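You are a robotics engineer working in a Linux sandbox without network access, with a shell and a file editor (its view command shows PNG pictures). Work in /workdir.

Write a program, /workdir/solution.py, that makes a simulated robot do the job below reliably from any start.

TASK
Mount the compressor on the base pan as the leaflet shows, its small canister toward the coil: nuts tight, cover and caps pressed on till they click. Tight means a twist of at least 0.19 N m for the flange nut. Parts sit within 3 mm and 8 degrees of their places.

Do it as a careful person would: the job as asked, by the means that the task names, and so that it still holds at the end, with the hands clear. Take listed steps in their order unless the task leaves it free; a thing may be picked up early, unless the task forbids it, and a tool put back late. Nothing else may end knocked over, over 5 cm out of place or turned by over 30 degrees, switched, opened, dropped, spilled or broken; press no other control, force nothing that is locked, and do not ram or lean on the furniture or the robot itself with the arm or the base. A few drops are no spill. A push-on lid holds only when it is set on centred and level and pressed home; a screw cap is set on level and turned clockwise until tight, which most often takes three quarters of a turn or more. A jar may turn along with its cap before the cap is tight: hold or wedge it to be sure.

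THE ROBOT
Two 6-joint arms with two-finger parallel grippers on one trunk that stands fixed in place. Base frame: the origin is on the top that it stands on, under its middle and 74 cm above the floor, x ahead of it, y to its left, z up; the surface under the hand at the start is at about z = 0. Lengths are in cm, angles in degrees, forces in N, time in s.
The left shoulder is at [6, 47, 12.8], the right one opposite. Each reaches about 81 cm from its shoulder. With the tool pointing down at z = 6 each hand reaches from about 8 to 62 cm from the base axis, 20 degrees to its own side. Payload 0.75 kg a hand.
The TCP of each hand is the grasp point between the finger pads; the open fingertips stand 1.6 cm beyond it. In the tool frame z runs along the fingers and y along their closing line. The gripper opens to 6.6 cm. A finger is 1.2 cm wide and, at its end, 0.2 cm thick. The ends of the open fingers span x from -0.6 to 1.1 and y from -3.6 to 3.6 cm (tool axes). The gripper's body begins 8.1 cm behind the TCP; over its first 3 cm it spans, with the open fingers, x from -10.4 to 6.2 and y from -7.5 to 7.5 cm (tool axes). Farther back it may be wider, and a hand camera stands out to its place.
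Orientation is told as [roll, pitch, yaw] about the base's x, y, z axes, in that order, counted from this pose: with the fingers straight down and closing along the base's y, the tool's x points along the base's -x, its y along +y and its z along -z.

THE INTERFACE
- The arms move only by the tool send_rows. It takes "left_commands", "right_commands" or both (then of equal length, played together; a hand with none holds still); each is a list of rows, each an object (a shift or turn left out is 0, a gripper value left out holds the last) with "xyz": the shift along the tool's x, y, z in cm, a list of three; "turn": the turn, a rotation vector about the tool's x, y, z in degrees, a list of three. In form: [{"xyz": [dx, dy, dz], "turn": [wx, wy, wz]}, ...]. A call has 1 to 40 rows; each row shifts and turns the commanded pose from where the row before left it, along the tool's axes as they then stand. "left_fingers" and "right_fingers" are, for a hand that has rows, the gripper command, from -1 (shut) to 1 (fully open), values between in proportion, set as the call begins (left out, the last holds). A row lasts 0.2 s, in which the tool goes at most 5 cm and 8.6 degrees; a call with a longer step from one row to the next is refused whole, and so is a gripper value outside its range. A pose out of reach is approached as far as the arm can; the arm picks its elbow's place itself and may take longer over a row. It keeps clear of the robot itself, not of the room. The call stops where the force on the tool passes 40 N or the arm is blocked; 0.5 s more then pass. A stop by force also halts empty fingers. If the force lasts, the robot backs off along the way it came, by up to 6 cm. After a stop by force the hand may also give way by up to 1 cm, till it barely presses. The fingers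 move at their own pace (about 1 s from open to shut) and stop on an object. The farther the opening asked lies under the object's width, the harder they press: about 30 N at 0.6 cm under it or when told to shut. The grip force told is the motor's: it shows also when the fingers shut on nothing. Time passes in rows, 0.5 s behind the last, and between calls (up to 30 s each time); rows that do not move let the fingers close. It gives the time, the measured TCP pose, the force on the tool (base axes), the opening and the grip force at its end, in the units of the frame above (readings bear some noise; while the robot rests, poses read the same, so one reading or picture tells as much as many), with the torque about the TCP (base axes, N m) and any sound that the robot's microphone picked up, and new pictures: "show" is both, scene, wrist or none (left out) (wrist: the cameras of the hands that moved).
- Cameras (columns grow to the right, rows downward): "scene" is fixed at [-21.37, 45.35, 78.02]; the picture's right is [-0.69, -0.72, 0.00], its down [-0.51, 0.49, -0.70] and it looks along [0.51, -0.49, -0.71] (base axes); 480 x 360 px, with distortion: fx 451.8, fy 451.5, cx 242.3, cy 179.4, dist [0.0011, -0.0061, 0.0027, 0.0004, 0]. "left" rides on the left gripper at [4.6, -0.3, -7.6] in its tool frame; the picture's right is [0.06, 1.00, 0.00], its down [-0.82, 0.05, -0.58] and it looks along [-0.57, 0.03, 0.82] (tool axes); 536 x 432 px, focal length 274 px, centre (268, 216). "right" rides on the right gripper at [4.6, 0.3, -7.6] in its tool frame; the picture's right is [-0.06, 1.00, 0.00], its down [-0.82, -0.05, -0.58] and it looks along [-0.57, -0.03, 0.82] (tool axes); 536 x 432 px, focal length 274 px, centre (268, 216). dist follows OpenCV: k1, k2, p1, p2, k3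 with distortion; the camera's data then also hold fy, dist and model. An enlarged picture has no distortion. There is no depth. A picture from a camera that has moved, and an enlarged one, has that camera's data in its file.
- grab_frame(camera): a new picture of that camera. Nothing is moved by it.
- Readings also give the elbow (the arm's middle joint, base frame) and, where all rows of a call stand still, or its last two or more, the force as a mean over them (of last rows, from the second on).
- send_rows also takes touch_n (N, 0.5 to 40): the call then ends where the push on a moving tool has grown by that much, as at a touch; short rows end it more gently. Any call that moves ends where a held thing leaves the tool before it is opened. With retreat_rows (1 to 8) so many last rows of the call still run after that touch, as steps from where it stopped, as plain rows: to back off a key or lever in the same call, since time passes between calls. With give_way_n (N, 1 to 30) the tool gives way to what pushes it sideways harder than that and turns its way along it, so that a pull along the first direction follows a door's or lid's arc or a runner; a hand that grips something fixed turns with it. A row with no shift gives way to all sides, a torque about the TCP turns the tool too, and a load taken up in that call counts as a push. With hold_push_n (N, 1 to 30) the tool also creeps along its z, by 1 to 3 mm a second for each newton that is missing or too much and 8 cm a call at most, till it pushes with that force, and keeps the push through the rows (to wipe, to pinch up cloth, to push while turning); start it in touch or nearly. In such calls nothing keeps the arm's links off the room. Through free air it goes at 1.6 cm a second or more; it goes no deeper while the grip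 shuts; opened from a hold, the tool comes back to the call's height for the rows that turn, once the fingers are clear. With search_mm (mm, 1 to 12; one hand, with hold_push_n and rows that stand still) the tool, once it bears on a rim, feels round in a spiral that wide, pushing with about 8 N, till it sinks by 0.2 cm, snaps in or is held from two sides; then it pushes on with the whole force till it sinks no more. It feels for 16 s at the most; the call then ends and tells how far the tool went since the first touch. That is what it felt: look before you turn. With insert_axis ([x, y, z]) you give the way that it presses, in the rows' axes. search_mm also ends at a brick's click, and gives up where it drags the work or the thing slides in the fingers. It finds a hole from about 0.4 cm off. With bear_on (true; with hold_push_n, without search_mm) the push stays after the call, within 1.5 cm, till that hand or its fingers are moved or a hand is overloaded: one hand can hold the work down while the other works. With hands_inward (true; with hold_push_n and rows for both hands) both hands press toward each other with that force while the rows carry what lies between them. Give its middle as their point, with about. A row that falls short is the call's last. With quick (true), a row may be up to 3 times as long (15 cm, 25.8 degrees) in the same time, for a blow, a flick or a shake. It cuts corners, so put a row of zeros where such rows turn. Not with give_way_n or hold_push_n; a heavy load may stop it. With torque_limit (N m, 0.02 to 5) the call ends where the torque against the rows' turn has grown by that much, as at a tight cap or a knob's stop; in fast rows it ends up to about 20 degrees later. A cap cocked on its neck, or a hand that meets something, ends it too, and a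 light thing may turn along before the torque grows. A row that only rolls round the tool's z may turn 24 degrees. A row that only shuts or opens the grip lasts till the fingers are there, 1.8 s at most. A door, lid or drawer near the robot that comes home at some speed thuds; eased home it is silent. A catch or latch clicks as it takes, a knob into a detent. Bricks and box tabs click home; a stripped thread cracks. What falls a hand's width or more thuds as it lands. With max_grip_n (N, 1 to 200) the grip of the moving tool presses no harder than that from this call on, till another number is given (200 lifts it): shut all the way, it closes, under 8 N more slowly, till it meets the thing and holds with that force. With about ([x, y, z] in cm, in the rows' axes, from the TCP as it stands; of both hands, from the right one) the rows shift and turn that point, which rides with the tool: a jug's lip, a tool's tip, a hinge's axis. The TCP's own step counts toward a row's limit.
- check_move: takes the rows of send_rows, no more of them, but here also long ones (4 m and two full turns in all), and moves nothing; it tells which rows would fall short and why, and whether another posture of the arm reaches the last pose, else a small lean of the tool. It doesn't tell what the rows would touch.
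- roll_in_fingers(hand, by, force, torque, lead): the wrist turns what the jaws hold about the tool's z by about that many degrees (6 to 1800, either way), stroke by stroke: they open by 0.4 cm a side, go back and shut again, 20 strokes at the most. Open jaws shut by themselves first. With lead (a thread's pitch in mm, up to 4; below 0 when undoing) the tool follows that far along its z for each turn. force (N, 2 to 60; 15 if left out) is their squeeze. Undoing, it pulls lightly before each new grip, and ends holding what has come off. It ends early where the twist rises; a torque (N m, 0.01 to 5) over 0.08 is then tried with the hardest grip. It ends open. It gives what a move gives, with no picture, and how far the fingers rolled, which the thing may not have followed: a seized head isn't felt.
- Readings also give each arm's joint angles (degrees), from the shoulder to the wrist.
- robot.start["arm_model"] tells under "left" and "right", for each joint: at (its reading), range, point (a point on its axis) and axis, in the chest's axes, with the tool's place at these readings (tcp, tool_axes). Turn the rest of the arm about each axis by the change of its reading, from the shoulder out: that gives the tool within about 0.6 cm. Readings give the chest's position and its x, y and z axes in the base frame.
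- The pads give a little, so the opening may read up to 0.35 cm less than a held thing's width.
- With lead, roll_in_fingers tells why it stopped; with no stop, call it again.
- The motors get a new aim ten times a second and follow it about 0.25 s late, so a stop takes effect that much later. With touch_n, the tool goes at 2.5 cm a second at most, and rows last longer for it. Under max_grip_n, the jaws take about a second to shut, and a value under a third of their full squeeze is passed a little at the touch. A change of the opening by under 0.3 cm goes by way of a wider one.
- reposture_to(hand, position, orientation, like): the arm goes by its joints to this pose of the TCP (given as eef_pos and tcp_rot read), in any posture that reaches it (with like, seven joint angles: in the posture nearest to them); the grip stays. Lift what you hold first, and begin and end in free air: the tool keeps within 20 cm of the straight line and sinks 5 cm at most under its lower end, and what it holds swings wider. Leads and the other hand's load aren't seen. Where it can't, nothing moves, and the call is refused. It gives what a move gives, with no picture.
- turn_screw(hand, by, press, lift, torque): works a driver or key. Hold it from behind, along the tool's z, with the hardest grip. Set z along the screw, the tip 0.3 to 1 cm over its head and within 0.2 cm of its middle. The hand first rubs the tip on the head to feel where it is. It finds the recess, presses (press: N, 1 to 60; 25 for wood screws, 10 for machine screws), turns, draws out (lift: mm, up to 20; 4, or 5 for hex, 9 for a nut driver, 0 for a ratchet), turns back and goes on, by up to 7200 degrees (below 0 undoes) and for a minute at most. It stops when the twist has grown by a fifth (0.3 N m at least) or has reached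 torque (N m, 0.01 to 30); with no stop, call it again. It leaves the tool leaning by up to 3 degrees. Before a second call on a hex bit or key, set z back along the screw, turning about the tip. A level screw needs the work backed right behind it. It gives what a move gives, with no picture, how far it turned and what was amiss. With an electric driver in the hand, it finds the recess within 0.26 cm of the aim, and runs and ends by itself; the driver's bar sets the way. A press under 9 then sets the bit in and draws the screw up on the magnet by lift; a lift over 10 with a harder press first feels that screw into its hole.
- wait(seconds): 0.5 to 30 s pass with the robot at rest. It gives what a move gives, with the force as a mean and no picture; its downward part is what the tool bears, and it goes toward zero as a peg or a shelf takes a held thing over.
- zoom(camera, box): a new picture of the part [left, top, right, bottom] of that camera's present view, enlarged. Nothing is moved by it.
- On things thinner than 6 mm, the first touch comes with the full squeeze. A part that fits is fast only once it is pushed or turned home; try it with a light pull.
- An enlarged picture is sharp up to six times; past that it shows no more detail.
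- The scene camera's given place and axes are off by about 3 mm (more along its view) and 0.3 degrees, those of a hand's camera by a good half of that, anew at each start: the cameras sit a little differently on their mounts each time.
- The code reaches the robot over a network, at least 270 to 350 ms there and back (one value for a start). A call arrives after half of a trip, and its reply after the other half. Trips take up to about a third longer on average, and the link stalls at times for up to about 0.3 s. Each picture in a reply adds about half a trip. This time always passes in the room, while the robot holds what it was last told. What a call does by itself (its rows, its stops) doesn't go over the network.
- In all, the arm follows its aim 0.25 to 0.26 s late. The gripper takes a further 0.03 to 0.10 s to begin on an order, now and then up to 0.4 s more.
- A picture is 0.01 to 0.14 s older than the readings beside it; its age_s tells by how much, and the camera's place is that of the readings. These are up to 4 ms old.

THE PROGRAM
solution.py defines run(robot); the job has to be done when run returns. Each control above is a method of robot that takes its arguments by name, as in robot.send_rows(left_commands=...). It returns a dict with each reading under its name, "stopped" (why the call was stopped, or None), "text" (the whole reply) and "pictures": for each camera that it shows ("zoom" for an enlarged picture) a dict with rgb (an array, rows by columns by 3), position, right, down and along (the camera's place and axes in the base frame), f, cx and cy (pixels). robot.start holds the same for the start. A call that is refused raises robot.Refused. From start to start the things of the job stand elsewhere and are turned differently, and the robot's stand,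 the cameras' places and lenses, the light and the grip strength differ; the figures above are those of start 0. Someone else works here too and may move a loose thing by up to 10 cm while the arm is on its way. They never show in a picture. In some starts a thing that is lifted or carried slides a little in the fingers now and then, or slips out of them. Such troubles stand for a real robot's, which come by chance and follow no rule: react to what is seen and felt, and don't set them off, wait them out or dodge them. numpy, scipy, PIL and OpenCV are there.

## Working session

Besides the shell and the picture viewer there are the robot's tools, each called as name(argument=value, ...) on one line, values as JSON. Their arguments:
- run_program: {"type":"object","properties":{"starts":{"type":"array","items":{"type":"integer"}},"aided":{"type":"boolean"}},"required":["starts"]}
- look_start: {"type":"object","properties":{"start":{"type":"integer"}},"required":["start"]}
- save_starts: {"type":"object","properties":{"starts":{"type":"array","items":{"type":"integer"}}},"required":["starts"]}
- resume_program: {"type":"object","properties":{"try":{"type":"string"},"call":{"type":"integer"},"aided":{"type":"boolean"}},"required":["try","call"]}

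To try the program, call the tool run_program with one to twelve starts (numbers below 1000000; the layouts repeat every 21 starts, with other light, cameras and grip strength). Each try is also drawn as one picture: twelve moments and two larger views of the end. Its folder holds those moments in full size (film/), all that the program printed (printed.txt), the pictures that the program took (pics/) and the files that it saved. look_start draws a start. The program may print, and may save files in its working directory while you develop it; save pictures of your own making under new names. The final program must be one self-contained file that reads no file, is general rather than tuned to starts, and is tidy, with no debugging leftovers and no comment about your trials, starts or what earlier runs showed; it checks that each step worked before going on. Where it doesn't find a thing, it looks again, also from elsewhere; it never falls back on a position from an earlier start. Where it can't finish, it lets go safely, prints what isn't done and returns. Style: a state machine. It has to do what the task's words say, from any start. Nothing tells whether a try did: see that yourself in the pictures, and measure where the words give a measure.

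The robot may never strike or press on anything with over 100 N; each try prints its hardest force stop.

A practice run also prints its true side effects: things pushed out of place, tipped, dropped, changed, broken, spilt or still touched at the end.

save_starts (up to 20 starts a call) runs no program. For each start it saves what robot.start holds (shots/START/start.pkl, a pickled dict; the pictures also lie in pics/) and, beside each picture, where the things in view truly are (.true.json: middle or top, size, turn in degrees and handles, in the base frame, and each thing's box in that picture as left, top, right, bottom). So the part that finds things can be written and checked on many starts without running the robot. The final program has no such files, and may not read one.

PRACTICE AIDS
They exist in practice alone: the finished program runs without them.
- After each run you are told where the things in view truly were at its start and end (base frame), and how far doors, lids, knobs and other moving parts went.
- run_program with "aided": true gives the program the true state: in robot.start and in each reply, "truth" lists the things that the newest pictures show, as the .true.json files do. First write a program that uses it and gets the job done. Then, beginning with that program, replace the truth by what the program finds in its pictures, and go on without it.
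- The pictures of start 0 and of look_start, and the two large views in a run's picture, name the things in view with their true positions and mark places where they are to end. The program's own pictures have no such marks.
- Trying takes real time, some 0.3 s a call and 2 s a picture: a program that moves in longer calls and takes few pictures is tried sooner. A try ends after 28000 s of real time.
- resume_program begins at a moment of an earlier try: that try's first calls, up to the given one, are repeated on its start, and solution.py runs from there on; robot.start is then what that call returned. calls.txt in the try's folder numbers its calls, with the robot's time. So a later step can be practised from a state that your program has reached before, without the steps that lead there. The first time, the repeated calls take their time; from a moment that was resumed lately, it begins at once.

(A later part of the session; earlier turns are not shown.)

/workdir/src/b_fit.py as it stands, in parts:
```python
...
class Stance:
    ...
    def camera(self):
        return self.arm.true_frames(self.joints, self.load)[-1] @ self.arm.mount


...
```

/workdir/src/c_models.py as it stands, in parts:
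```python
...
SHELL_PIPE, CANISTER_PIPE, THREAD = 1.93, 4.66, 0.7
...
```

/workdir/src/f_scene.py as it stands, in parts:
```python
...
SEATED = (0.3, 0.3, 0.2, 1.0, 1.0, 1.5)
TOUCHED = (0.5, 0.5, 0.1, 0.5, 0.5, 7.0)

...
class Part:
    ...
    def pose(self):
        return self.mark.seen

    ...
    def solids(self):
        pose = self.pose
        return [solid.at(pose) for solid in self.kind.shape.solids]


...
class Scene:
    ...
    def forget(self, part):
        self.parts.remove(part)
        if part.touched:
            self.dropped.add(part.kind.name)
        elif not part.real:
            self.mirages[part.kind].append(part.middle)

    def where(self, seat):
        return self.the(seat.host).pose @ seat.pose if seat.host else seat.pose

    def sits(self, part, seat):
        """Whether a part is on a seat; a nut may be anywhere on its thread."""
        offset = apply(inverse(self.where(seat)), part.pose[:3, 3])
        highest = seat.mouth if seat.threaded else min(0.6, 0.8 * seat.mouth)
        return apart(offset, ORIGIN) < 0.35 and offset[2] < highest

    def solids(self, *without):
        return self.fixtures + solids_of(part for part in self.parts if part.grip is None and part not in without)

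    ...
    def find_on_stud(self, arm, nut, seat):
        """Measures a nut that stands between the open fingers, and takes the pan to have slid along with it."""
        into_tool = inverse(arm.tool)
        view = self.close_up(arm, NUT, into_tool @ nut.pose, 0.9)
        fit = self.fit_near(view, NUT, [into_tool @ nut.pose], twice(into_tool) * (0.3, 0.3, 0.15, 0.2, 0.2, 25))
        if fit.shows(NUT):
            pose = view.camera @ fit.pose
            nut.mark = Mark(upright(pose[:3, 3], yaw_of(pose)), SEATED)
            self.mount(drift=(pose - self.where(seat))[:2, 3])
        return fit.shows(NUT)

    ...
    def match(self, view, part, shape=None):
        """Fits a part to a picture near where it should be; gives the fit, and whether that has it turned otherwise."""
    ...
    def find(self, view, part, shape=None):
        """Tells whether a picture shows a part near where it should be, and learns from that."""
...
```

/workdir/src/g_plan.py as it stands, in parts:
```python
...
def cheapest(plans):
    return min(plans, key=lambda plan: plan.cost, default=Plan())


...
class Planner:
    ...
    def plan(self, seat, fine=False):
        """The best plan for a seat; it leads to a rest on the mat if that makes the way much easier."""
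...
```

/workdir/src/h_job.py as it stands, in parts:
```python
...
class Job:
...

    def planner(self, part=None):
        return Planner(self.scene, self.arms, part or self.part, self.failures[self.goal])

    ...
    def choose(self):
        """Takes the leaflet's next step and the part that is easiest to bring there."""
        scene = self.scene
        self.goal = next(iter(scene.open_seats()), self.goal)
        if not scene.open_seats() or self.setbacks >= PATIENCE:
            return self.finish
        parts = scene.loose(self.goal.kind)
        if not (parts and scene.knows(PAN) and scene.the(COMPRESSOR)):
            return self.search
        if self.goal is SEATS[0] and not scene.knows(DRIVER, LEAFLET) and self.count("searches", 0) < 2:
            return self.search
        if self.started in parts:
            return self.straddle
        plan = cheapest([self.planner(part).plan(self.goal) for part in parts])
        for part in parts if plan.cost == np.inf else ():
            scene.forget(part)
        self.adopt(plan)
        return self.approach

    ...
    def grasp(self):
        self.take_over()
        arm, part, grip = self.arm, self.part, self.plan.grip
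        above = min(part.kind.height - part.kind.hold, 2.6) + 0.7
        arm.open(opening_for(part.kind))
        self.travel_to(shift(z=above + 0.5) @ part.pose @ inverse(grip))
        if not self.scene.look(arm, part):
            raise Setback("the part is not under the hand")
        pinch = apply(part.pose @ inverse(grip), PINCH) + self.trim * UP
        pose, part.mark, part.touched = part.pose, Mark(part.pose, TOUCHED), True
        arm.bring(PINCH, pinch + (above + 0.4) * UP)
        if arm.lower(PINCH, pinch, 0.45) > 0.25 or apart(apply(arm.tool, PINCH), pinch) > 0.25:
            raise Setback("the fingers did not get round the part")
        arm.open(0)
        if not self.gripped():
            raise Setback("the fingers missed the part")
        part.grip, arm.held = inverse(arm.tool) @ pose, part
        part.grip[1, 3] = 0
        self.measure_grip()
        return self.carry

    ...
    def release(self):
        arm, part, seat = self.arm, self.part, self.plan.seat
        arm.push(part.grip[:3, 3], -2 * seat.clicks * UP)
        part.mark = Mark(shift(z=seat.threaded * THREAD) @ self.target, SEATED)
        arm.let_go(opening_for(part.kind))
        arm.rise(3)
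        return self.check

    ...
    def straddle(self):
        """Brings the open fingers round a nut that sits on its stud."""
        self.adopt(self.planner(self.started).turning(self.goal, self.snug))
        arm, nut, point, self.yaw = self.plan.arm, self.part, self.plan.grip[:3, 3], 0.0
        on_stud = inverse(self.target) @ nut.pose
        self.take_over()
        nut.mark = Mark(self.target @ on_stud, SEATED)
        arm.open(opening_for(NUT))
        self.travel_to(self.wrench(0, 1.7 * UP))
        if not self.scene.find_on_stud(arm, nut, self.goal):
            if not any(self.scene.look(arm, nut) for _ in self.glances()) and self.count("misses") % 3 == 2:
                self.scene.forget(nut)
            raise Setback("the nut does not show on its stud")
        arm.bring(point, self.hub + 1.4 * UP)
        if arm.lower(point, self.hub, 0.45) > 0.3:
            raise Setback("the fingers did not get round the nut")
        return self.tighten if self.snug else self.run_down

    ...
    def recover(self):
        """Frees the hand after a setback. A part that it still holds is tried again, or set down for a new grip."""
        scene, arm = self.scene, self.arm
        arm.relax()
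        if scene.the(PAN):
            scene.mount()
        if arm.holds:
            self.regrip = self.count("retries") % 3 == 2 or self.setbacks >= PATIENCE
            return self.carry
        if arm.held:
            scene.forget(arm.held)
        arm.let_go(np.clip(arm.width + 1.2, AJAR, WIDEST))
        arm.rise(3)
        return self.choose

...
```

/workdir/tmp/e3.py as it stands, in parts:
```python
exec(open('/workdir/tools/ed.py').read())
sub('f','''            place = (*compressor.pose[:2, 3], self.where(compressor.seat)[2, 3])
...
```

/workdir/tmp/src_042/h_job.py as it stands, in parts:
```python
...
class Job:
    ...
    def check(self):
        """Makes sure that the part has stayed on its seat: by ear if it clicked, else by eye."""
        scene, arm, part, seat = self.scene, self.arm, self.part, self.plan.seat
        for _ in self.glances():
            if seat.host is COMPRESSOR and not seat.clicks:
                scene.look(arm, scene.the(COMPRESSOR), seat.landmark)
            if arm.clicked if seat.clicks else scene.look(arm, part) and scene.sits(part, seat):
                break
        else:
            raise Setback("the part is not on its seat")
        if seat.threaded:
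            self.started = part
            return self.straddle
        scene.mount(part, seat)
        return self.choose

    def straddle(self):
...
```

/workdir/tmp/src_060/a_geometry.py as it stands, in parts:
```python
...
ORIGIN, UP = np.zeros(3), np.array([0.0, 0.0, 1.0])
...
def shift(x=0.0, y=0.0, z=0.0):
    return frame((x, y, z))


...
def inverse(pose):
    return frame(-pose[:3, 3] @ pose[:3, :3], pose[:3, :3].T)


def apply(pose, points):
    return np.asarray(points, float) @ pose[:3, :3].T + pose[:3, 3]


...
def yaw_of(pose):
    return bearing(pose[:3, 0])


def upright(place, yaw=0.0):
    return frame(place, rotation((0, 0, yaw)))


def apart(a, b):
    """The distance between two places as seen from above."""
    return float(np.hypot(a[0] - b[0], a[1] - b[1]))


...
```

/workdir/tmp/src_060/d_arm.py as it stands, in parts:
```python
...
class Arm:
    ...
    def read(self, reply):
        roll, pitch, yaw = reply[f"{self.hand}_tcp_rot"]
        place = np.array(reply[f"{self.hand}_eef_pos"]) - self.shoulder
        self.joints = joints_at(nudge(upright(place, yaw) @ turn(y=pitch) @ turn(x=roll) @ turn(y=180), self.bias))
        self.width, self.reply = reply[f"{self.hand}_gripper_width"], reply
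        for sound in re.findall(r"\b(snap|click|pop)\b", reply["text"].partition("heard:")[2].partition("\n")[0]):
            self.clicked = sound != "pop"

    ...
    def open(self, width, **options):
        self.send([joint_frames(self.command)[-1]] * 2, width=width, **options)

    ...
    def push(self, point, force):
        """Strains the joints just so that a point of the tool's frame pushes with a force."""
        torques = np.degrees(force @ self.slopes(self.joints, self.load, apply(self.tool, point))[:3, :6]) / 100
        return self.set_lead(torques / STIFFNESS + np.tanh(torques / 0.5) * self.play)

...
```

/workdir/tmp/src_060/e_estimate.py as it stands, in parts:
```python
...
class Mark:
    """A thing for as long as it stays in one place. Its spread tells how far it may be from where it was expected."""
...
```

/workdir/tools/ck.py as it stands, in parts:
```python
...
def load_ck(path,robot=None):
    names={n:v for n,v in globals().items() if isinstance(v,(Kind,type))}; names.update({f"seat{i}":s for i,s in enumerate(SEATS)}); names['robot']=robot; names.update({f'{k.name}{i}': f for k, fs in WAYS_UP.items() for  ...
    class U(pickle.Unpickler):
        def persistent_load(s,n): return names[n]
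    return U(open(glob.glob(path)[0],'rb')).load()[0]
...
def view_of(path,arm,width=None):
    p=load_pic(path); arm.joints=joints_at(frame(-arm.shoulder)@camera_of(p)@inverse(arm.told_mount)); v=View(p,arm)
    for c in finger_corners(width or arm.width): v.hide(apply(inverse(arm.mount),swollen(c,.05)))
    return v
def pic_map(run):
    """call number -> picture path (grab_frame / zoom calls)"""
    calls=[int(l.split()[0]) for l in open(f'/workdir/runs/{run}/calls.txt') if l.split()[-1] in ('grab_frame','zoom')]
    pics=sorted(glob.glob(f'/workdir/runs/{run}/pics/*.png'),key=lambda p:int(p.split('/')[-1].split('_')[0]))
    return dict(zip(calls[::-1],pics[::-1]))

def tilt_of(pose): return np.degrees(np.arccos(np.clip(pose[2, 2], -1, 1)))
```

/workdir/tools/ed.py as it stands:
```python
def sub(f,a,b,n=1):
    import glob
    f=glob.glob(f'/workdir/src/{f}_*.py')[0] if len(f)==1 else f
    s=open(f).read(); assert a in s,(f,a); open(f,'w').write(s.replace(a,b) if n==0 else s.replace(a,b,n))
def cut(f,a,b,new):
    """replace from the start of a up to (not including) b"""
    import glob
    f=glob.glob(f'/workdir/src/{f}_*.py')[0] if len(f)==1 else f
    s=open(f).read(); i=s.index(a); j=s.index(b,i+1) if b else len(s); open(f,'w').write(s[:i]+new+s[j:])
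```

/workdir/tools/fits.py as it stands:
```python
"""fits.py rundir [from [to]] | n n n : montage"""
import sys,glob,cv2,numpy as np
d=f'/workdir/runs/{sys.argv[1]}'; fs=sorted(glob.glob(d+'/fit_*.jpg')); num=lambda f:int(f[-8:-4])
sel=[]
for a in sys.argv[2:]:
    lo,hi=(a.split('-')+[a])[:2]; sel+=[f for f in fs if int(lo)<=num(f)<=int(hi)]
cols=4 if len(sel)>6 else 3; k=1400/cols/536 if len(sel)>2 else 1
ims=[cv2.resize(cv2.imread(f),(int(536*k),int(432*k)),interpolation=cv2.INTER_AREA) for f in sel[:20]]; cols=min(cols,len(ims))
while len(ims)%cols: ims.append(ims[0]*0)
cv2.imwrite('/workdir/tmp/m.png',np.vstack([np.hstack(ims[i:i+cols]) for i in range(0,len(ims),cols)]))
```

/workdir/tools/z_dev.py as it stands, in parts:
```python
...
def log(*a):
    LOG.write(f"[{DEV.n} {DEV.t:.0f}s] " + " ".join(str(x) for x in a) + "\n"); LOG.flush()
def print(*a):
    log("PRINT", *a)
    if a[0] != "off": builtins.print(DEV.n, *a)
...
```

```bash
cd /workdir && W=210 tools/lgu 064_start108 712 862 | cut -c1-210 | head -70; tools/mv 064_start108 828 842 | cut -c1-260
```

```text
[714] fit compressor q0.68 s3.81 at[28.9 0.77 2.33] yaw2.9 tilt0.1 
[714] STATE choose flange nut right w6.58
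[714] STATE approach flange nut right w6.58 cost7.7 stroke0.0 lean20 to seat6
[719] fit flange nut q0.57 s4.00 at[44.58 0.17 -0.09] yaw45.8 tilt0.1 
[719] PRINT flange nut, approach: no hand has the reach and the room for it
[719] STATE recover flange nut right w4.7
[722] STATE choose flange nut right w5.87
[722] PRINT flange nut, choose: no hand has the reach and the room for it
[722] STATE recover flange nut right w5.87
[725] STATE choose flange nut right w6.57
[725] STATE search flange nut right w6.57
[744] STATE choose flange nut right w6.57
[744] STATE approach flange nut right w6.57 cost9.7 stroke0.0 lean20 to [13. 0. 0.]
[752] fit flange nut q0.76 s4.00 at[44.63 0.09 -0.09] yaw46.4 tilt0.1 
[752] STATE grasp flange nut left w5.3 cost10.6 stroke0.0 lean20 to [13. 0. 0.]
[756] fit flange nut q0.83 s4.00 at[44.64 0.11 0.01] yaw46.4 tilt0.1 
[762] lower 5 miss [-0.07 0.02 0.09] lead [-0.4 -0.56 0.38 -0.23 0.03 0.4 ]
[765] fit flange nut q0.73 s2.39 at[44.67 0.04 0.03] yaw46.5 tilt1.3 
[765] STATE carry flange nut left w1.22
[768] fit flange nut q0.72 s2.38 at[44.61 -0. 2.28] yaw46.5 tilt1.5 
[770] STATE align flange nut left w1.21
[772] fit flange nut q0.73 s2.38 at[13.1 0.1 1.45] yaw-84.7 tilt2.0 
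[775] fit flange nut q0.76 s2.37 at[13.08 0.17 1.62] yaw-84.8 tilt1.8 
[778] fit flange nut q0.73 s2.39 at[13.07 0.17 1.48] yaw-85.1 tilt1.6 
[781] fit flange nut q0.75 s2.36 at[13.06 0.07 1.66] yaw-84.9 tilt1.8 
[782] STATE park flange nut left w1.21
[790] lower 8 miss [-0.05 -0.03 -0.55] lead [-0.14 1.34 1.1 0.01 -0.9 0.21]
[793] STATE choose flange nut left w2.81
[793] STATE approach flange nut left w2.81 cost2.7 stroke0.0 lean20 to seat6
[801] fit flange nut q0.53 s4.00 at[13.13 -0.01 -0.02] yaw-64.0 tilt0.1 
[801] STATE approach flange nut right w6.6 cost2.6 stroke0.0 lean20 to seat6
[806] fit flange nut q0.71 s4.00 at[13.15 -0.02 -0.03] yaw-64.1 tilt0.1 
[806] STATE grasp flange nut right w6.57 cost2.6 stroke0.0 lean20 to seat6
[810] fit flange nut q0.66 s4.00 at[13.15 -0.04 -0.04] yaw-64.1 tilt0.1 
[816] lower 5 miss [-0.03 -0.16 -0.04] lead [0.02 1.01 -0.9 0.12 0.27 -0.11]
[819] fit flange nut q0.73 s2.49 at[13.1 0.07 -0.15] yaw-64.2 tilt1.3 
[819] STATE carry flange nut right w1.21
[822] fit flange nut q0.78 s2.50 at[13.05 0.03 2.24] yaw-64.0 tilt0.9 
[824] STATE align flange nut right w1.2
[826] fit landmark q0.96 s2.87 at[30.97 1.01 0.3 ] yaw3.1 tilt0.0 
[828] fit flange nut q0.78 s2.59 at[30.39 -6.04 4.6 ] yaw152.7 tilt1.0 
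[828] STATE insert flange nut right w1.2
[834] lower 5 miss [-0.03 0.01 0.01] lead [-0.31 0.93 -0. 0.18 0.08 -0.46]
[838] !! ['stopped in row 1 (right hand): the held thing left the tool; the commanded pose is now the measured one']
[838] lower 4 miss [-0.19 -0.06 -0.22] lead [0. 0. 0. 0. 0. 0.]
[838] PRINT flange nut, insert: the nut has come down beside the middle of its stud
[838] STATE recover flange nut right w0.0
[841] STATE choose flange nut right w2.41
[841] STATE search flange nut right w2.41
[862] STATE choose flange nut left w6.58
[862] STATE search flange nut left w6.58
829 r rows8 [2.41 2.38 -0.2 0. 0. 0. ] pos[32.02 -4.96 7.08] F[-5.2 -6.2 -0.4] T[0.09 -0.05 0.06] w1.2 g33.2
 glide [1.74 2.06 0.36] went [1.68 2.34 0.75 -0.34 0.41 0.81] lead [-0.33 0.65 -0.47 -0.28 0.24 0.36]
830 r rows1 [-0.5 -0.28 -0.04 0. 0. 0. ] pos[31.99 -5.24 6.63] F[3.5 5.1 -0.2] T[-0.1 0.04 -0.01] w1.2 g32.7
 glide [0.06 -0.19 -0.25] went [-0.02 -0.27 -0.46 -0.33 0.07 -0.4 ] lead [-0.36 -0.2 0.24 0.21 0.05 -0.33]
831 r rows1 [-0.26 0. 0.66 0. 0. 0. ] pos[31.97 -5.31 6.29] F[1.7 4.0 1.2] T[-0.06 -0.01 -0.08] w1.2 g33.1
 glide [0.05 0.01 -0.25] went [-0. -0.07 -0.34 0.29 -0.18 -0.23] lead [-0.37 0.37 0.01 0.18 0.08 -0.49]
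832 r rows1 [-0.17 0.02 0.53 0. 0. 0. ] pos[32.02 -5.23 6.22] F[0.7 1.1 2.6] T[-0.07 0.01 -0.06] w1.2 g33.5
 glide [0.05 0.04 -0.25] went [0.06 0.07 -0.07 0.42 -0.35 -0.08] lead [-0.41 0.92 0.04 0.21 0.07 -0.58]
833 r rows1 [-0.09 0. 0.23 0. 0. 0. ] pos[32.02 -5.27 5.96] F[0.4 0.7 3.4] T[-0.15 0.07 -0.06] w1.2 g32.5
 glide [0.01 -0.01 -0.25] went [0.01 -0.04 -0.26 -0.01 -0.01 -0.03] lead [-0.39 0.97 -0.06 0.2 0.12 -0.54]
834 r rows1 [-0.02 -0.02 0.15 0. 0. 0. ] pos[32.06 -5.26 5.8] F[0.0 1.3 2.7] T[-0.11 0.02 -0.02] w1.2 g32.9
 glide [0.01 0.01 -0.15] went [0.04 0.01 -0.16 -0. -0.01 -0.01] lead [-0.31 0.93 -0. 0.18 0.08 -0.46]
835 r rows1 [0.13 -0.28 0.25 0. 0. 0. ] pos[32.09 -5.25 5.51] F[0.4 1.0 3.5] T[-0.09 -0.01 0.03] w1.2 g32.6
 glide [-0.01 0.01 -0.2 ] went [0.04 0.01 -0.29 -0.11 -0.01 -0.12] lead [0.22 0.53 0.72 0.11 -0.24 0.02]
836 r rows1 [-0.02 -0.09 0.2 0. 0. 0. ] pos[32.14 -5.24 5.35] F[1.6 1.0 2.4] T[-0.08 0.0 0.06] w1.2 g32.4
 glide [-0.03 0. -0.2 ] went [0.06 0.01 -0.16 0.1 -0.09 -0.06] lead [0.38 0.54 0.77 0.06 -0.19 0.2 ]
837 r rows1 [-0.06 -0.08 0.19 0. 0. 0. ] pos[32.12 -5.26 5.17] F[-0.2 0.5 2.8] T[-0.15 0.05 0.03] w1.2 g33.1
 glide [-0.07 -0. -0.2 ] went [-0.02 -0.02 -0.18 -0.01 -0. -0.12] lead [0.43 0.54 0.82 0.08 -0.23 0.13]
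838 r rows1 [-0.04 -0.06 0.15 0. 0. 0. ] pos[32.18 -5.2 5.23] F[0.7 2.2 1.7] T[-0.07 0.05 -0.05] w0.0 g25.5 stopped in row 1 (right hand): the held thing left the tool; the commanded pose is now the m
 glide [-0.06 0.01 -0.15] went [0.07 0.06 0.06 0.3 -0.06 -0.25] lead [0. 0. 0. 0. 0. 0.]
839 r rows3 [0. 0. 0. 0. 0. 0.] pos[32.18 -5.19 5.24] F[2.0 2.4 0.1] T[-0.06 0.08 -0.03] w0.0 g26.2
840 r rows2 [0. 0. 0. 0. 0. 0.] {'right_fingers': -0.2727272727272727} pos[32.28 -5.22 5.24] F[1.9 2.2 1.1] T[-0.05 0.11 0.04] w2.41 g0.1
841 r rows12 [1.64 0.38 -3.6 -1.1 0.7 -0.1 ] pos[32.26 -5.19 8.17] F[0.5 -0.5 -3.3] T[0.02 -0.07 0.08] w2.41 g0.0
842 r rows40 [-18.13 -19.35 -24.99 12.1 -13.9 -77.9 ] pos[30.7 -43.43 28.81] F[5.0 1.9 3.4] T[0.05 -0.07 -0.1] w2.41 g0.1
```

```bash
cd /workdir && python3 tmp/rel.py 059 060 063 064; tools/mv 064_start100 648 659 | cut -c1-260
```

```text
063_start98 718 q0.41 miss[-0.02  0.03  0.08] after[ 0.05 -0.16  0.55] seen[-0.5  -0.03  0.51]
064_start100 660 q0.55 miss[ 0.04  0.05 -0.04] after[-0.03 -0.26  0.67] seen[-0.03 -0.25  0.49]
059_start79 805 q0.6 miss[-0.01 -0.05 -0.05] after[-0.    0.06  0.7 ] seen[0.02 0.02 0.61]
063_start95 880 q0.65 miss[ 0.04 -0.02 -0.1 ] after[-0.05  0.02  0.76] seen[-0.05  0.07  0.61]
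064_start103 824 q0.71 miss[ 0.   -0.01 -0.1 ] after[-0.02  0.    0.76] seen[-0.03 -0.02  0.77]
063_start97 705 q0.71 miss[0.03 0.03 0.07] after[-0.02 -0.05  0.58] seen[-0.01 -0.05  0.57]
059_start76 680 q0.72 miss[-0.01  0.13  0.1 ] after[-0.   -0.12  0.56] seen[-0.02 -0.16  0.53]
060_start83 924 q0.73 miss[-0.   -0.02 -0.13] after[-0.01  0.02  0.79] seen[-0.12  0.05  0.9 ]
064_start108 577 q0.74 miss[-0.07 -0.06  0.  ] after[0.05 0.02 0.64] seen[-0.06  0.07  0.42]
060_start82 313 q0.74 miss[ 0.02 -0.04 -0.22] after[-0.02  0.07  0.89] seen[0.01 0.02 0.82]
059_start79 332 q0.74 miss[ 0.02 -0.04  0.03] after[-0.03  0.07  0.62] seen[-0.04  0.04  0.55]
059_start79 592 q0.74 miss[-0.01  0.1  -0.04] after[-0.01 -0.13  0.69] seen[-0.02 -0.17  0.45]
064_start103 307 q0.74 miss[-0.   -0.14 -0.04] after[0.01 0.14 0.69] seen[-0.    0.13  0.83]
064_start116 613 q0.75 miss[ 0.   -0.05 -0.01] after[-0.01 -0.02  0.67] seen[-0.04  0.    0.51]
059_start73 533 q0.75 miss[ 0.01  0.01 -0.05] after[-0.02 -0.03  0.69] seen[-0.04 -0.02  0.48]
059_start75 617 q0.75 miss[ 0.04  0.1  -0.  ] after[-0.   -0.04  0.63] seen[-0.   -0.03  0.6 ]
144
064_start100 660 q0.55 miss[ 0.04  0.05 -0.04] after[-0.03 -0.26  0.67] seen[-0.03 -0.25  0.49]
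063_start98 718 q0.41 miss[-0.02  0.03  0.08] after[ 0.05 -0.16  0.55] seen[-0.5  -0.03  0.51]
059_start71 806 q0.81 miss[ 0.    0.03 -0.04] after[-0.11 -0.12  0.58] seen[-0.08 -0.11  0.54]
063_start94 568 q0.83 miss[-0.02 -0.05 -0.03] after[0.05 0.15 0.62] seen[0.04 0.13 0.38]
064_start103 307 q0.74 miss[-0.   -0.14 -0.04] after[0.01 0.14 0.69] seen[-0.    0.13  0.83]
063_start105 880 q0.78 miss[ 0.06  0.05 -0.  ] after[-0.1  -0.1   0.65] seen[-0.01 -0.07  0.56]
060_start82 822 q0.79 miss[ 0.09  0.03 -0.03] after[-0.12 -0.07  0.62] seen[-0.09 -0.09  0.59]
063_start97 909 q0.82 miss[0.06 0.08 0.01] after[-0.06 -0.11  0.63] seen[-0.03 -0.09  0.56]
[[ 0.41  0.01 -0.22  0.29  0.18]
 [ 0.73  0.01 -0.11  0.52  0.41]
 [ 0.79  0.04 -0.03  0.59  0.5 ]
 [ 0.82  0.06  0.02  0.62  0.55]
 [ 0.84  0.08  0.05  0.68  0.58]
 [ 0.86  0.13  0.12  0.78  0.65]
 [ 0.88  0.26  0.35  0.89  0.9 ]]
648 r rows8 [2.21 -1.99 0.54 0. 0. 0. ] pos[22.53 -0.19 7.47] F[-1.6 -10.1 -0.9] T[0.09 0.0 -0.05] w1.22 g32.7
 glide [1.85 1.71 -0.22] went [2.01 1.77 -0.09 -0.36 -0.01 0.02] lead [-0.23 0.77 -0.25 -0.02 -0.09 -0.37]
649 r rows1 [-0.75 0.25 0.17 0. 0. 0. ] pos[22.36 -0.04 7.28] F[1.3 2.9 2.7] T[-0.08 0.04 0.02] w1.22 g32.9
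 glide [-0.1 -0.03 -0.25] went [-0.16 0.15 -0.18 0.52 0.1 -0.12] lead [0.21 0.27 0.8 -0.19 0. 0.38]
650 r rows1 [0.32 0.25 0.14 0. 0. 0. ] pos[22.27 -0.22 6.94] F[0.4 5.2 1.4] T[0.03 0.05 -0.07] w1.22 g33.1
 glide [0. -0.14 -0.25] went [-0.09 -0.18 -0.34 -0.36 0.08 0.11] lead [-0.32 -0.13 0.77 -0.2 -0.12 0. ]
651 r rows1 [-0.14 0.04 0.49 0. 0. 0. ] pos[22.39 -0.21 6.76] F[-0.2 3.1 2.1] T[-0.09 0.09 -0.01] w1.22 g33.1
 glide [0.05 -0.01 -0.25] went [0.13 0.01 -0.18 0.3 -0.13 0.16] lead [-0.29 0.2 0.85 -0.17 -0.12 0.28]
652 r rows1 [-0.4 -0.02 0.41 0. 0. 0. ] pos[22.41 -0.32 6.44] F[0.7 3.0 2.1] T[-0.08 0.06 0.03] w1.22 g32.6
 glide [-0.02 -0.02 -0.25] went [0.03 -0.12 -0.32 0.17 -0.12 -0.1 ] lead [-0.05 0.6 0.58 -0.1 0.02 0.44]
653 r rows1 [-0.41 -0.13 0.18 0. 0. 0. ] pos[22.31 -0.28 6.08] F[0.8 1.1 2.4] T[-0.1 0.06 0.03] w1.22 g32.6
 glide [-0.03 0.03 -0.2 ] went [-0.1 0.04 -0.36 -0.14 0.01 -0.37] lead [0.2 0.5 0.69 -0.13 -0.28 0.26]
654 r rows1 [0.05 0.03 0.25 0. 0. 0. ] pos[22.3 -0.22 5.94] F[0.6 2.4 3.4] T[-0.08 0.07 0.02] w1.22 g33.0
 glide [0.01 0.02 -0.2 ] went [-0.01 0.06 -0.14 0.1 -0.01 0.12] lead [-0. 0.52 0.78 -0.16 -0.33 0.22]
655 r rows1 [0.14 0.1 0.29 0. 0. 0. ] pos[22.29 -0.3 5.67] F[0.3 2.2 2.7] T[-0.05 0.06 -0.01] w1.22 g33.0
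 glide [0.02 -0.01 -0.2 ] went [-0. -0.08 -0.27 0.02 -0.03 0.25] lead [-0.3 0.59 0.5 -0.11 -0.15 0.12]
656 r rows3 [0.13 -0.36 -0.77 1. 0.1 0.1 ] pos[22.31 -0.5 5.66] F[-0.7 -6.3 -1.2] T[0.11 -0.05 0.05] w1.22 g33.0
657 r rows2 [0. 0. 0. 0. 0. 0.] {'right_fingers': -0.1515151515151515} pos[22.32 -0.46 5.68] F[-0.9 -4.9 -1.0] T[-0.08 0.09 0.01] w2.82 g0.1
658 r rows12 [1.66 -0.2 -3.59 0.8 0.3 0.6 ] pos[22.32 -0.24 8.65] F[-0.4 -1.2 -4.6] T[0.11 -0.08 0.0] w2.82 g0.0
```

```bash
cd /workdir && cat > tmp/perch.py <<'E'
import sys
exec(open('/workdir/tools/ck.py').read())
import time
PERCHED=(0.3,0.3,0.2,9,9,5)
out=[]
for r in sorted(sum([glob.glob(f'runs/{p}') for p in sys.argv[1:]],[])):
    pm=pic_map(r[5:])
    for l in open(r+'/log.txt'):
        if 'STATE check flange' in l:
            n=int(l[1:].split()[0]); job=load_ck(f'{r}/ck_{n:04d}_check.pkl'); sc=job.scene; part=job.part
            if n+2 not in pm: continue
            v=view_of(pm[n+2],job.arm)
            f0,_=sc.match(v,part)
            part.mark=Mark(part.pose,PERCHED); t=time.time()
            f,_=sc.match(v,part); w=v.camera@f.pose
            off=apply(inverse(sc.where(job.plan.seat)),w[:3,3])
            print(f"{tilt_of(w):5.1f} {r[5:]} {n} q0 {f0.quality:.2f} q{f.quality:.2f} off{off.round(2)} {np.hypot(*off[:2]):.2f} t{time.time()-t:.1f}",flush=True)
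E
(OMP_NUM_THREADS=1 timeout 200 python3 tmp/perch.py '063_*' > tmp/p1.txt 2>&1 &  OMP_NUM_THREADS=1 timeout 200 python3 tmp/perch.py '064_*' > tmp/p2.txt 2>&1; wait); cat tmp/p1.txt tmp/p2.txt | sort -rn | awk 'NR<=16||NR%10==0'; grep -h "beside the middle" runs/0[56]*/log.txt | wc -l
```

```text
 19.2 063_start98 716 q0 0.41 q0.54 off[-0.11  0.06  0.26] 0.13 t1.2
 16.2 064_start100 658 q0 0.55 q0.77 off[-0.04 -0.24  0.52] 0.24 t1.1
  4.8 064_start99 501 q0 0.75 q0.78 off[-0.03  0.01  0.53] 0.03 t1.2
  4.4 063_start104 366 q0 0.76 q0.77 off[-0.04  0.05  0.55] 0.06 t1.1
  4.1 064_start101 340 q0 0.79 q0.80 off[-0.03  0.01  0.68] 0.03 t1.1
  3.9 064_start110 605 q0 0.75 q0.76 off[-0.02  0.02  0.62] 0.03 t1.2
  3.8 064_start106 370 q0 0.76 q0.77 off[0.   0.03 0.6 ] 0.03 t1.1
  3.0 063_start96 316 q0 0.77 q0.78 off[0.02 0.01 0.53] 0.03 t1.0
  2.4 063_start105 878 q0 0.78 q0.80 off[ 0.   -0.04  0.51] 0.04 t1.2
  2.3 063_start109 732 q0 0.80 q0.82 off[-0.02 -0.01  0.41] 0.03 t1.1
  1.9 064_start103 305 q0 0.74 q0.72 off[0.01 0.04 0.6 ] 0.04 t1.2
  1.9 063_start95 878 q0 0.65 q0.70 off[-0.05  0.06  0.6 ] 0.08 t1.2
  1.8 064_start119 593 q0 0.75 q0.72 off[ 0.07 -0.03  0.57] 0.08 t1.2
  1.8 063_start98 896 q0 0.76 q0.78 off[0.01 0.02 0.55] 0.02 t1.2
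  1.6 063_start96 629 q0 0.80 q0.84 off[-0.03 -0.06  0.52] 0.07 t1.1
  1.6 063_start107 618 q0 0.81 q0.85 off[-0.04  0.01  0.47] 0.04 t1.2
  1.3 063_start105 660 q0 0.84 q0.86 off[ 0.01 -0.04  0.6 ] 0.04 t1.2
  1.0 063_start104 782 q0 0.85 q0.86 off[-0.01 -0.03  0.4 ] 0.03 t1.2
  0.8 063_start109 405 q0 0.81 q0.80 off[-0.01 -0.02  0.36] 0.02 t1.1
  0.7 063_start105 338 q0 0.77 q0.78 off[-0.13  0.02  0.4 ] 0.14 t1.2
  0.4 064_start101 885 q0 0.85 q0.85 off[-0.   -0.04  0.46] 0.04 t1.3
  0.2 063_start98 1285 q0 0.85 q0.86 off[-0.04  0.02  0.55] 0.05 t1.2
5
```

```bash
cd /workdir && sed -i 's/PERCHED=(0.3,0.3,0.2,9,9,5)/PERCHED=(0.3,0.3,0.2,13,13,5)/' tmp/perch.py && (OMP_NUM_THREADS=1 timeout 200 python3 tmp/perch.py '063_*' '059_*' > tmp/p1.txt 2>&1 &  OMP_NUM_THREADS=1 timeout 200 python3 tmp/perch.py '064_*' '060_*' > tmp/p2.txt 2>&1; wait); cat tmp/p1.txt tmp/p2.txt | sort -rn | awk 'NR<=10||NR%20==0'; cat tmp/p1.txt tmp/p2.txt | wc -l; tail -3 tmp/p1.txt; grep -h -A3 "STATE check \(grommet\|overload\|compr\)" runs/06[34]*/log.txt | grep -o "fit [gco][a-z]* .*tilt[0-9.]*" | sed 's/ q.*tilt/ /' | sort -k3 -rn -t' ' | awk '{print $NF, $2}' | sort -rn | head -5; sed -n 1,80p src/a_geometry.py
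```

```text
 40.4 063_start98 716 q0 0.41 q0.55 off[-0.28  0.03  0.49] 0.28 t1.5
 16.2 064_start100 658 q0 0.55 q0.77 off[-0.04 -0.23  0.53] 0.24 t1.6
 10.8 063_start96 316 q0 0.77 q0.68 off[ 0.04 -0.    0.71] 0.04 t1.4
  4.8 063_start94 799 q0 0.76 q0.73 off[-0.07  0.02  0.3 ] 0.07 t1.3
  4.8 060_start87 675 q0 0.80 q0.82 off[-0.01 -0.15  0.51] 0.15 t1.5
  4.6 060_start84 369 q0 0.77 q0.75 off[-0.03  0.    0.57] 0.03 t1.4
  4.4 063_start104 366 q0 0.76 q0.77 off[-0.04  0.05  0.55] 0.06 t1.5
  4.4 060_start4214 990 q0 0.79 q0.81 off[-0.11 -0.06  0.63] 0.12 t1.5
  4.3 059_start74 693 q0 0.82 q0.79 off[-0.04  0.01  0.7 ] 0.04 t1.4
  4.2 064_start101 340 q0 0.79 q0.81 off[-0.03  0.01  0.68] 0.03 t1.5
  2.2 060_start82 311 q0 0.74 q0.68 off[ 0.02 -0.01  0.69] 0.02 t1.5
  1.4 063_start107 618 q0 0.81 q0.81 off[-0.04  0.01  0.47] 0.04 t1.5
  1.0 060_start83 755 q0 0.84 q0.85 off[-0.07  0.07  0.57] 0.10 t1.4
  0.7 063_start98 896 q0 0.76 q0.77 off[0.   0.02 0.54] 0.02 t1.5
  0.6 060_start88 701 q0 0.83 q0.83 off[-0.08 -0.06  0.57] 0.10 t1.6
  0.4 059_start75 313 q0 0.84 q0.84 off[-0.03  0.06  0.54] 0.06 t1.3
  0.1 063_start107 371 q0 0.87 q0.87 off[-0.05 -0.01  0.6 ] 0.05 t1.3
144
 40.4 063_start98 716 q0 0.41 q0.55 off[-0.28  0.03  0.49] 0.28 t1.5
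  0.7 063_start98 896 q0 0.76 q0.77 off[0.   0.02 0.54] 0.02 t1.5
  0.2 063_start98 1285 q0 0.85 q0.86 off[-0.04  0.02  0.55] 0.05 t1.5
1.4 overload
1.2 grommet
1.1 grommet
1.1 grommet
1.0 overload
"""Mounts a compressor on its base pan with two soft-jointed arms.

Lengths are in cm and angles in degrees, unless a name says otherwise. A pose is a 4 x 4 matrix.
The arms' readings are off by millimetres and degrees, so the program calibrates both arms from
its own pictures and measures each part and each seat from close by before it acts on them.
"""
import copy
import itertools
import re
from collections import Counter, defaultdict
from contextlib import suppress
from dataclasses import dataclass, replace

import cv2
import numpy as np
from scipy import ndimage
from scipy.linalg import block_diag
from scipy.spatial import ConvexHull
from scipy.spatial.distance import cdist

HANDS = ("left", "right")
ORIGIN, UP = np.zeros(3), np.array([0.0, 0.0, 1.0])


# ---------------------------------------------------------------- poses

def rotation(vector):
    return cv2.Rodrigues(np.radians(np.asarray(vector, float)))[0]


def rotation_vector(matrix):
    skew = np.array([matrix[2, 1] - matrix[1, 2], matrix[0, 2] - matrix[2, 0], matrix[1, 0] - matrix[0, 1]]) / 2
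    sine, cosine = np.linalg.norm(skew), (np.trace(matrix[:3, :3]) - 1) / 2
    if cosine < -0.9:
        return np.degrees(cv2.Rodrigues(np.array(matrix[:3, :3]))[0].ravel())
    return skew * np.degrees(np.arctan2(sine, cosine) / max(sine, 1e-15))


def frame(place=(0, 0, 0), axes=np.eye(3)):
    pose = np.eye(4)
    pose[:3, :3], pose[:3, 3] = axes[:3, :3], place
    return pose


def shift(x=0.0, y=0.0, z=0.0):
    return frame((x, y, z))


def turn(x=0.0, y=0.0, z=0.0):
    return frame(axes=rotation((x, y, z)))


def inverse(pose):
    return frame(-pose[:3, 3] @ pose[:3, :3], pose[:3, :3].T)


def apply(pose, points):
    return np.asarray(points, float) @ pose[:3, :3].T + pose[:3, 3]


def small_pose(step):
    """The pose for a step of three shifts and a rotation vector."""
    return frame(step[:3], rotation(step[3:]))


def step_of(pose):
    return np.r_[pose[:3, 3], rotation_vector(pose)]


def nudge(pose, step):
    """A pose shifted along, and turned in its place about, the axes that it is given in."""
    return frame(pose[:3, 3] + step[:3], rotation(step[3:]) @ pose[:3, :3])


def gap(start, end):
    """The nudge that leads from one pose to another."""
    return np.r_[end[:3, 3] - start[:3, 3], rotation_vector(end[:3, :3] @ start[:3, :3].T)]


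def twice(pose):
```

```bash
cd /workdir && cp -r src tmp/src_064 && sed -n 80,125p src/a_geometry.py && cat > tmp/e1.py <<'E'
exec(open('tools/ed.py').read())
sub('f','''TOUCHED = (0.5''','''PERCHED = (0.3, 0.3, 0.2, 11.0, 11.0, 3.0)
TOUCHED = (0.5''')
cut('f','    def sits(','    def solids(self, *without)','''    def sits(self, part, seat):
        """Whether a part is level on a seat; a nut may be anywhere on its thread."""
        offset = inverse(self.where(seat)) @ part.pose
        highest = seat.mouth if seat.threaded else min(0.6, 0.8 * seat.mouth)
        return apart(offset[:3, 3], ORIGIN) < 0.35 and offset[2, 3] < highest and offset[2, 2] > np.cos(np.radians(8))

''')
sub('f','''            nut.mark = Mark(upright(pose[:3, 3], yaw_of(pose)), SEATED)''','''            nut.mark = Mark(levelled(pose), SEATED)''')
sub('h','''        nut.mark = Mark(self.target @ on_stud, SEATED)''','''        nut.mark = Mark(levelled(self.target @ on_stud), SEATED)''')
sub('h','''        arm.push(part.grip[:3, 3], -2 * seat.clicks * UP)
        part.mark = Mark(shift(z=seat.threaded * THREAD) @ self.target, SEATED)
''','''        if seat.threaded:
            part.mark = Mark(shift(z=THREAD) @ self.target, PERCHED)
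        else:
            arm.push(part.grip[:3, 3], -2 * seat.clicks * UP)
            part.mark = Mark(self.target, SEATED)
''')
sub('h','''        if arm.held:
            scene.forget(arm.held)
''','''        if arm.held and self.plan.seat.host and self.is_at_seat(apply(arm.tool, arm.held.grip[:3, 3])):
            return self.release
        if arm.held:
            scene.forget(arm.held)
''')
sub('h','''        plan = cheapest([self.planner(part)''','''        parts = [part for part in parts if self.is_at_seat(part.middle)] or parts
        plan = cheapest([self.planner(part)''')
sub('h','''    def planner(self, part=None):''','''    def is_at_seat(self, place):
        return apart(place, self.scene.where(self.goal)[:3, 3]) < 1.2

    def planner(self, part=None):''')
E
python3 tmp/e1.py
```

```text
def twice(pose):
    """The matrix that carries a step from a pose's axes into those that the pose is given in."""
    return np.kron(np.eye(2), pose[:3, :3])


def wrap(angle, period=360.0):
    return (angle + period / 2) % period - period / 2


def bearing(vector):
    return np.degrees(np.arctan2(vector[1], vector[0]))


def yaw_of(pose):
    return bearing(pose[:3, 0])


def upright(place, yaw=0.0):
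    return frame(place, rotation((0, 0, yaw)))


def apart(a, b):
    """The distance between two places as seen from above."""
    return float(np.hypot(a[0] - b[0], a[1] - b[1]))


def camera_of(picture):
    left, _, right = np.linalg.svd(np.array([picture["right"], picture["down"], picture["along"]]).T)
    return frame(picture["position"], left @ right)


def circle(radius, z=0.0, x=0.0, y=0.0, count=20):
    angles = np.arange(count) * 2 * np.pi / count
    return np.c_[x + radius * np.cos(angles), y + radius * np.sin(angles), np.full(count, z)]


def rectangle(x0, x1, y0, y1, z):
    return np.array([[x0, y0, z], [x1, y0, z], [x1, y1, z], [x0, y1, z]], float)


def cylinder(radius, z0, z1, x=0.0, y=0.0, count=16):
    return np.r_[circle(radius, z0, x, y, count), circle(radius, z1, x, y, count)]


def box(x0, x1, y0, y1, z0, z1):
    return np.r_[rectangle(x0, x1, y0, y1, z0), rectangle(x0, x1, y0, y1, z1)]
```

```bash
cd /workdir && cat > tmp/e2.py <<'E'
exec(open('tools/ed.py').read())
sub('a','''def apart(a, b):''','''def levelled(pose):
    return upright(pose[:3, 3], yaw_of(pose))


def apart(a, b):''')
sub('h','''        part.grip, arm.held = inverse(arm.tool) @ pose, part
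''','''        part.grip, arm.held, arm.clicked = inverse(arm.tool) @ pose, part, False
''')
E
python3 tmp/e2.py; W=210 tools/lgu 063_start98 712 900 | cut -c1-170 | head -75
```

```text
[713] lower 5 miss [-0.02 0.03 0.08] lead [0.04 0.41 0.41 -0.14 -0.12 0.33]
[713] STATE release flange nut right w1.23
[714] push [0. 0. 0.] at [11.98 -5.43 3.44] F [-0.7, -5.0, -1.1] lead [-0.02 -0.02 -0.01 0.01 -0.28 -0.03]
[716] STATE check flange nut right w2.81
[718] fit flange nut q0.47 s3.09 at[11.45 -5.33 2.95] yaw-46.3 tilt1.0 
[724] fit flange nut q0.40 s4.00 at[11.46 -5.4 3.58] yaw-47.6 tilt0.8 
[730] fit flange nut q0.46 s4.00 at[11.65 -5.22 3.27] yaw-47.7 tilt1.3 
[735] fit compressor q0.66 s3.78 at[17.91 -5.21 2.66] yaw2.7 tilt0.1 
[735] PRINT flange nut, check: the part is not on its seat
[735] STATE recover flange nut right w6.59
[738] STATE choose flange nut right w6.59
[738] STATE approach flange nut right w6.59 cost3.3 stroke0.0 lean-20 to seat5
[743] fit flange nut q0.44 s3.99 at[11.02 -5.21 4.15] yaw-46.9 tilt1.7 
[743] STATE grasp flange nut right w6.61 cost3.2 stroke0.0 lean-20 to seat5
[747] fit flange nut q0.53 s3.94 at[11.76 -5.23 3.04] yaw-47.9 tilt0.2 
[752] lower 4 miss [0.05 0.01 -0.02] lead [0. 0.68 0.81 -0.2 -0.34 0.5 ]
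[755] fit flange nut q0.45 s3.19 at[11.41 -5.33 3.01] yaw-46.6 tilt6.8 
[755] STATE carry flange nut right w1.19
[758] fit flange nut q0.39 s2.42 at[11.86 -5.08 6.08] yaw-46.9 tilt3.2 
[759] STATE align flange nut right w1.19
[761] fit landmark q0.75 s2.75 at[19.87 -4.92 0.48] yaw2.3 tilt0.1 
[763] fit flange nut q0.39 s2.40 at[13.48 -6.65 5.23] yaw-47.2 tilt0.2 
[763] PRINT flange nut, align: the part does not show in the fingers
[763] STATE recover flange nut right w1.19
[764] STATE carry flange nut right w1.19
[767] fit flange nut q0.51 s2.31 at[13.61 -6. 7.78] yaw-44.9 tilt8.7 
[768] STATE align flange nut right w1.19
[770] fit landmark q0.79 s2.70 at[19.99 -4.87 0.34] yaw2.2 tilt0.1 
[772] fit flange nut q0.37 s2.28 at[11.91 -5.88 5.36] yaw-20.2 tilt5.2 
[772] STATE insert flange nut right w1.19
[777] lower 4 miss [-0. 0.02 0.07] lead [-0.46 0.14 0.54 0.02 -0.07 -0.14]
[781] lower 4 miss [0.22 -0.09 0.01] lead [-0.63 0.57 0.75 -0.58 -0.09 0.67]
[781] PRINT flange nut, insert: the nut has come down beside the middle of its stud
[781] STATE recover flange nut right w1.19
[782] STATE carry flange nut right w1.19
[785] fit flange nut q0.50 s2.40 at[12.05 -4.78 5.78] yaw-16.8 tilt0.5 
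[786] STATE align flange nut right w1.19
[788] fit landmark q0.69 s2.75 at[19.99 -4.82 0.3 ] yaw2.1 tilt0.1 
[790] fit flange nut q0.33 s2.55 at[12.3 -5.89 5.13] yaw-5.2 tilt6.4 
[790] STATE insert flange nut right w1.19
[795] lower 4 miss [0.04 0.06 0.05] lead [-0.39 0.72 0.27 -0.04 -0.33 -0.28]
[799] lower 4 miss [0.21 -0.07 0.05] lead [-0.56 0.59 0.59 -0.66 -0.08 0.47]
[799] PRINT flange nut, insert: the nut has come down beside the middle of its stud
[799] STATE recover flange nut right w1.19
[800] STATE carry flange nut right w1.19
[803] fit flange nut q0.37 s2.36 at[11.86 -5.07 6.1 ] yaw-4.4 tilt4.2 
[806] STATE align flange nut right w1.19
[808] fit flange nut q0.52 s2.43 at[49.89 -53.14 0.94] yaw19.5 tilt1.1 
[808] STATE park flange nut right w1.19
[812] lower 4 miss [-0.01 0.14 -1.12] lead [-0.2 1.31 0.9 -0.06 -0.83 -0.53]
[815] STATE choose flange nut right w2.79
[815] STATE approach flange nut right w2.79 cost2.5 stroke0.0 lean20 to seat5
[819] fit flange nut q0.25 s4.00 at[50.22 -54.45 -0.13] yaw23.0 tilt0.9 
[822] fit flange nut q0.21 s4.00 at[49.98 -54.32 -0.17] yaw41.8 tilt0.8 
[825] fit flange nut q0.25 s4.00 at[50.07 -54.37 0.13] yaw74.7 tilt0.2 
[828] fit flange nut q0.25 s4.00 at[50.04 -54.41 0.03] yaw16.9 tilt0.4 
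[828] PRINT flange nut, approach: the part is not where it was seen
[828] STATE recover flange nut right w6.59
[831] STATE choose flange nut right w6.59
[831] STATE approach flange nut right w6.59 cost2.8 stroke0.0 lean20 to seat5
[835] STATE inspect flange nut right w6.61
[850] fit flange nut q0.56 s4.00 at[36.19 -15.38 0.02] yaw30.7 tilt0.1 
[850] STATE choose flange nut right w6.61
[850] STATE approach flange nut right w6.61 cost2.6 stroke0.0 lean20 to seat5
[856] fit flange nut q0.66 s4.00 at[36.21 -15.45 -0.04] yaw30.7 tilt0.1 
[856] STATE grasp flange nut right w6.6 cost2.5 stroke0.0 lean20 to seat5
[860] fit flange nut q0.75 s4.00 at[36.22 -15.46 -0.07] yaw30.7 tilt0.1 
[865] lower 4 miss [0.01 0.15 0.05] lead [0.5 0.76 -0.79 -0.38 0.29 0.77]
[868] fit flange nut q0.78 s2.38 at[36.17 -15.41 -0.17] yaw30.7 tilt0.4 
[868] STATE carry flange nut right w1.22
[871] fit flange nut q0.77 s2.38 at[36.28 -15.43 2.5 ] yaw30.2 tilt0.7 
[873] STATE align flange nut right w1.22
[875] fit landmark q0.93 s4.00 at[19.93 -4.84 0.23] yaw2.2 tilt0.0 
[877] fit flange nut q0.79 s2.35 at[9.98 -7.04 5.13] yaw-22.1 tilt1.5 
[880] fit landmark q0.96 s2.81 at[19.96 -4.81 0.24] yaw2.1 tilt0.0 
```

```bash
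cd /workdir && cat > tmp/perch2.py <<'E'
import sys,time
exec(open('/workdir/tools/ck.py').read())
r,n,*pics=sys.argv[1:]; n=int(n); pm=pic_map(r)
job=load_ck(f'runs/{r}/ck_{n:04d}_check.pkl'); sc=job.scene; part=job.part
part.mark=Mark(part.pose,PERCHED)
for c in map(int,pics):
    v=view_of(pm[c],job.arm); ok=sc.find(v,part); w=part.pose
    print(c,ok,f"q{part.mark.latest.quality:.2f} tilt{tilt_of(w):.1f} axis{w[:3,2].round(2)}",apply(inverse(sc.where(job.goal)),w[:3,3]).round(2),sc.sits(part,job.goal),flush=True)
t=time.time(); p=job.planner().plan(job.goal); print(p.cost,time.time()-t)
if p.part: print(p.arm.hand,'lean',np.degrees(np.arcsin(p.grip[0,2])),'host',p.seat.host and p.seat.host.name,'tool z',(part.pose@inverse(p.grip))[:3,2])
E
(OMP_NUM_THREADS=1 timeout 200 python3 tmp/perch2.py 063_start98 716 718 724 730 743 747 > tmp/p1.txt 2>&1 &  OMP_NUM_THREADS=1 timeout 200 python3 tmp/perch2.py 064_start100 658 660 > tmp/p2.txt 2>&1; wait); cat tmp/p1.txt tmp/p2.txt
```

```text
718 True q0.47 tilt29.5 axis[-0.49  0.06  0.87] [-0.31  0.03  0.51] False
724 True q0.42 tilt29.4 axis[-0.49  0.06  0.87] [-0.28  0.    0.51] False
730 True q0.50 tilt29.4 axis[-0.49  0.06  0.87] [-0.3   0.06  0.49] False
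743 True q0.52 tilt29.5 axis[-0.49  0.06  0.87] [-0.3   0.06  0.51] False
747 True q0.54 tilt29.5 axis[-0.49  0.06  0.87] [-0.27  0.06  0.5 ] False
4.943359171832695 2.0200717449188232
right lean 35.999999999999986 host base pan tool z [ 0.561  0.513 -0.65 ]
660 True q0.77 tilt16.2 axis[ 0.05 -0.27  0.96] [-0.04 -0.24  0.52] False
3.1985569646651353 2.022580862045288
right lean 19.999999999999996 host base pan tool z [ 0.29   0.248 -0.924]
```

```bash
cd /workdir && sed -i 's/    v=view_of(pm\[c\],job.arm); ok/    part.mark=Mark(part.pose,PERCHED); v=view_of(pm[c],job.arm); ok/' tmp/perch2.py && (OMP_NUM_THREADS=1 timeout 200 python3 tmp/perch2.py 063_start98 716 718 724 730 743 747 > tmp/p1.txt 2>&1 ; wait); cat tmp/p1.txt; python3 tools/fits.py 063_start98 718-730 743-758
```

```text
718 True q0.47 tilt29.5 axis[-0.49  0.06  0.87] [-0.31  0.03  0.51] False
724 True q0.56 tilt45.6 axis[-0.71 -0.09  0.7 ] [-0.29  0.01  0.52] False
730 True q0.53 tilt47.6 axis[-0.72 -0.18  0.67] [-0.2   0.11  0.46] False
743 True q0.58 tilt52.0 axis[-0.77 -0.17  0.62] [-0.04  0.09  0.36] False
747 True q0.69 tilt46.0 axis[-0.7  -0.18  0.7 ] [-0.2   0.05  0.45] False
5.357632574522375 2.1050503253936768
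right lean 35.999999999999986 host base pan tool z [ 0.193 -0.038 -0.98 ]
```

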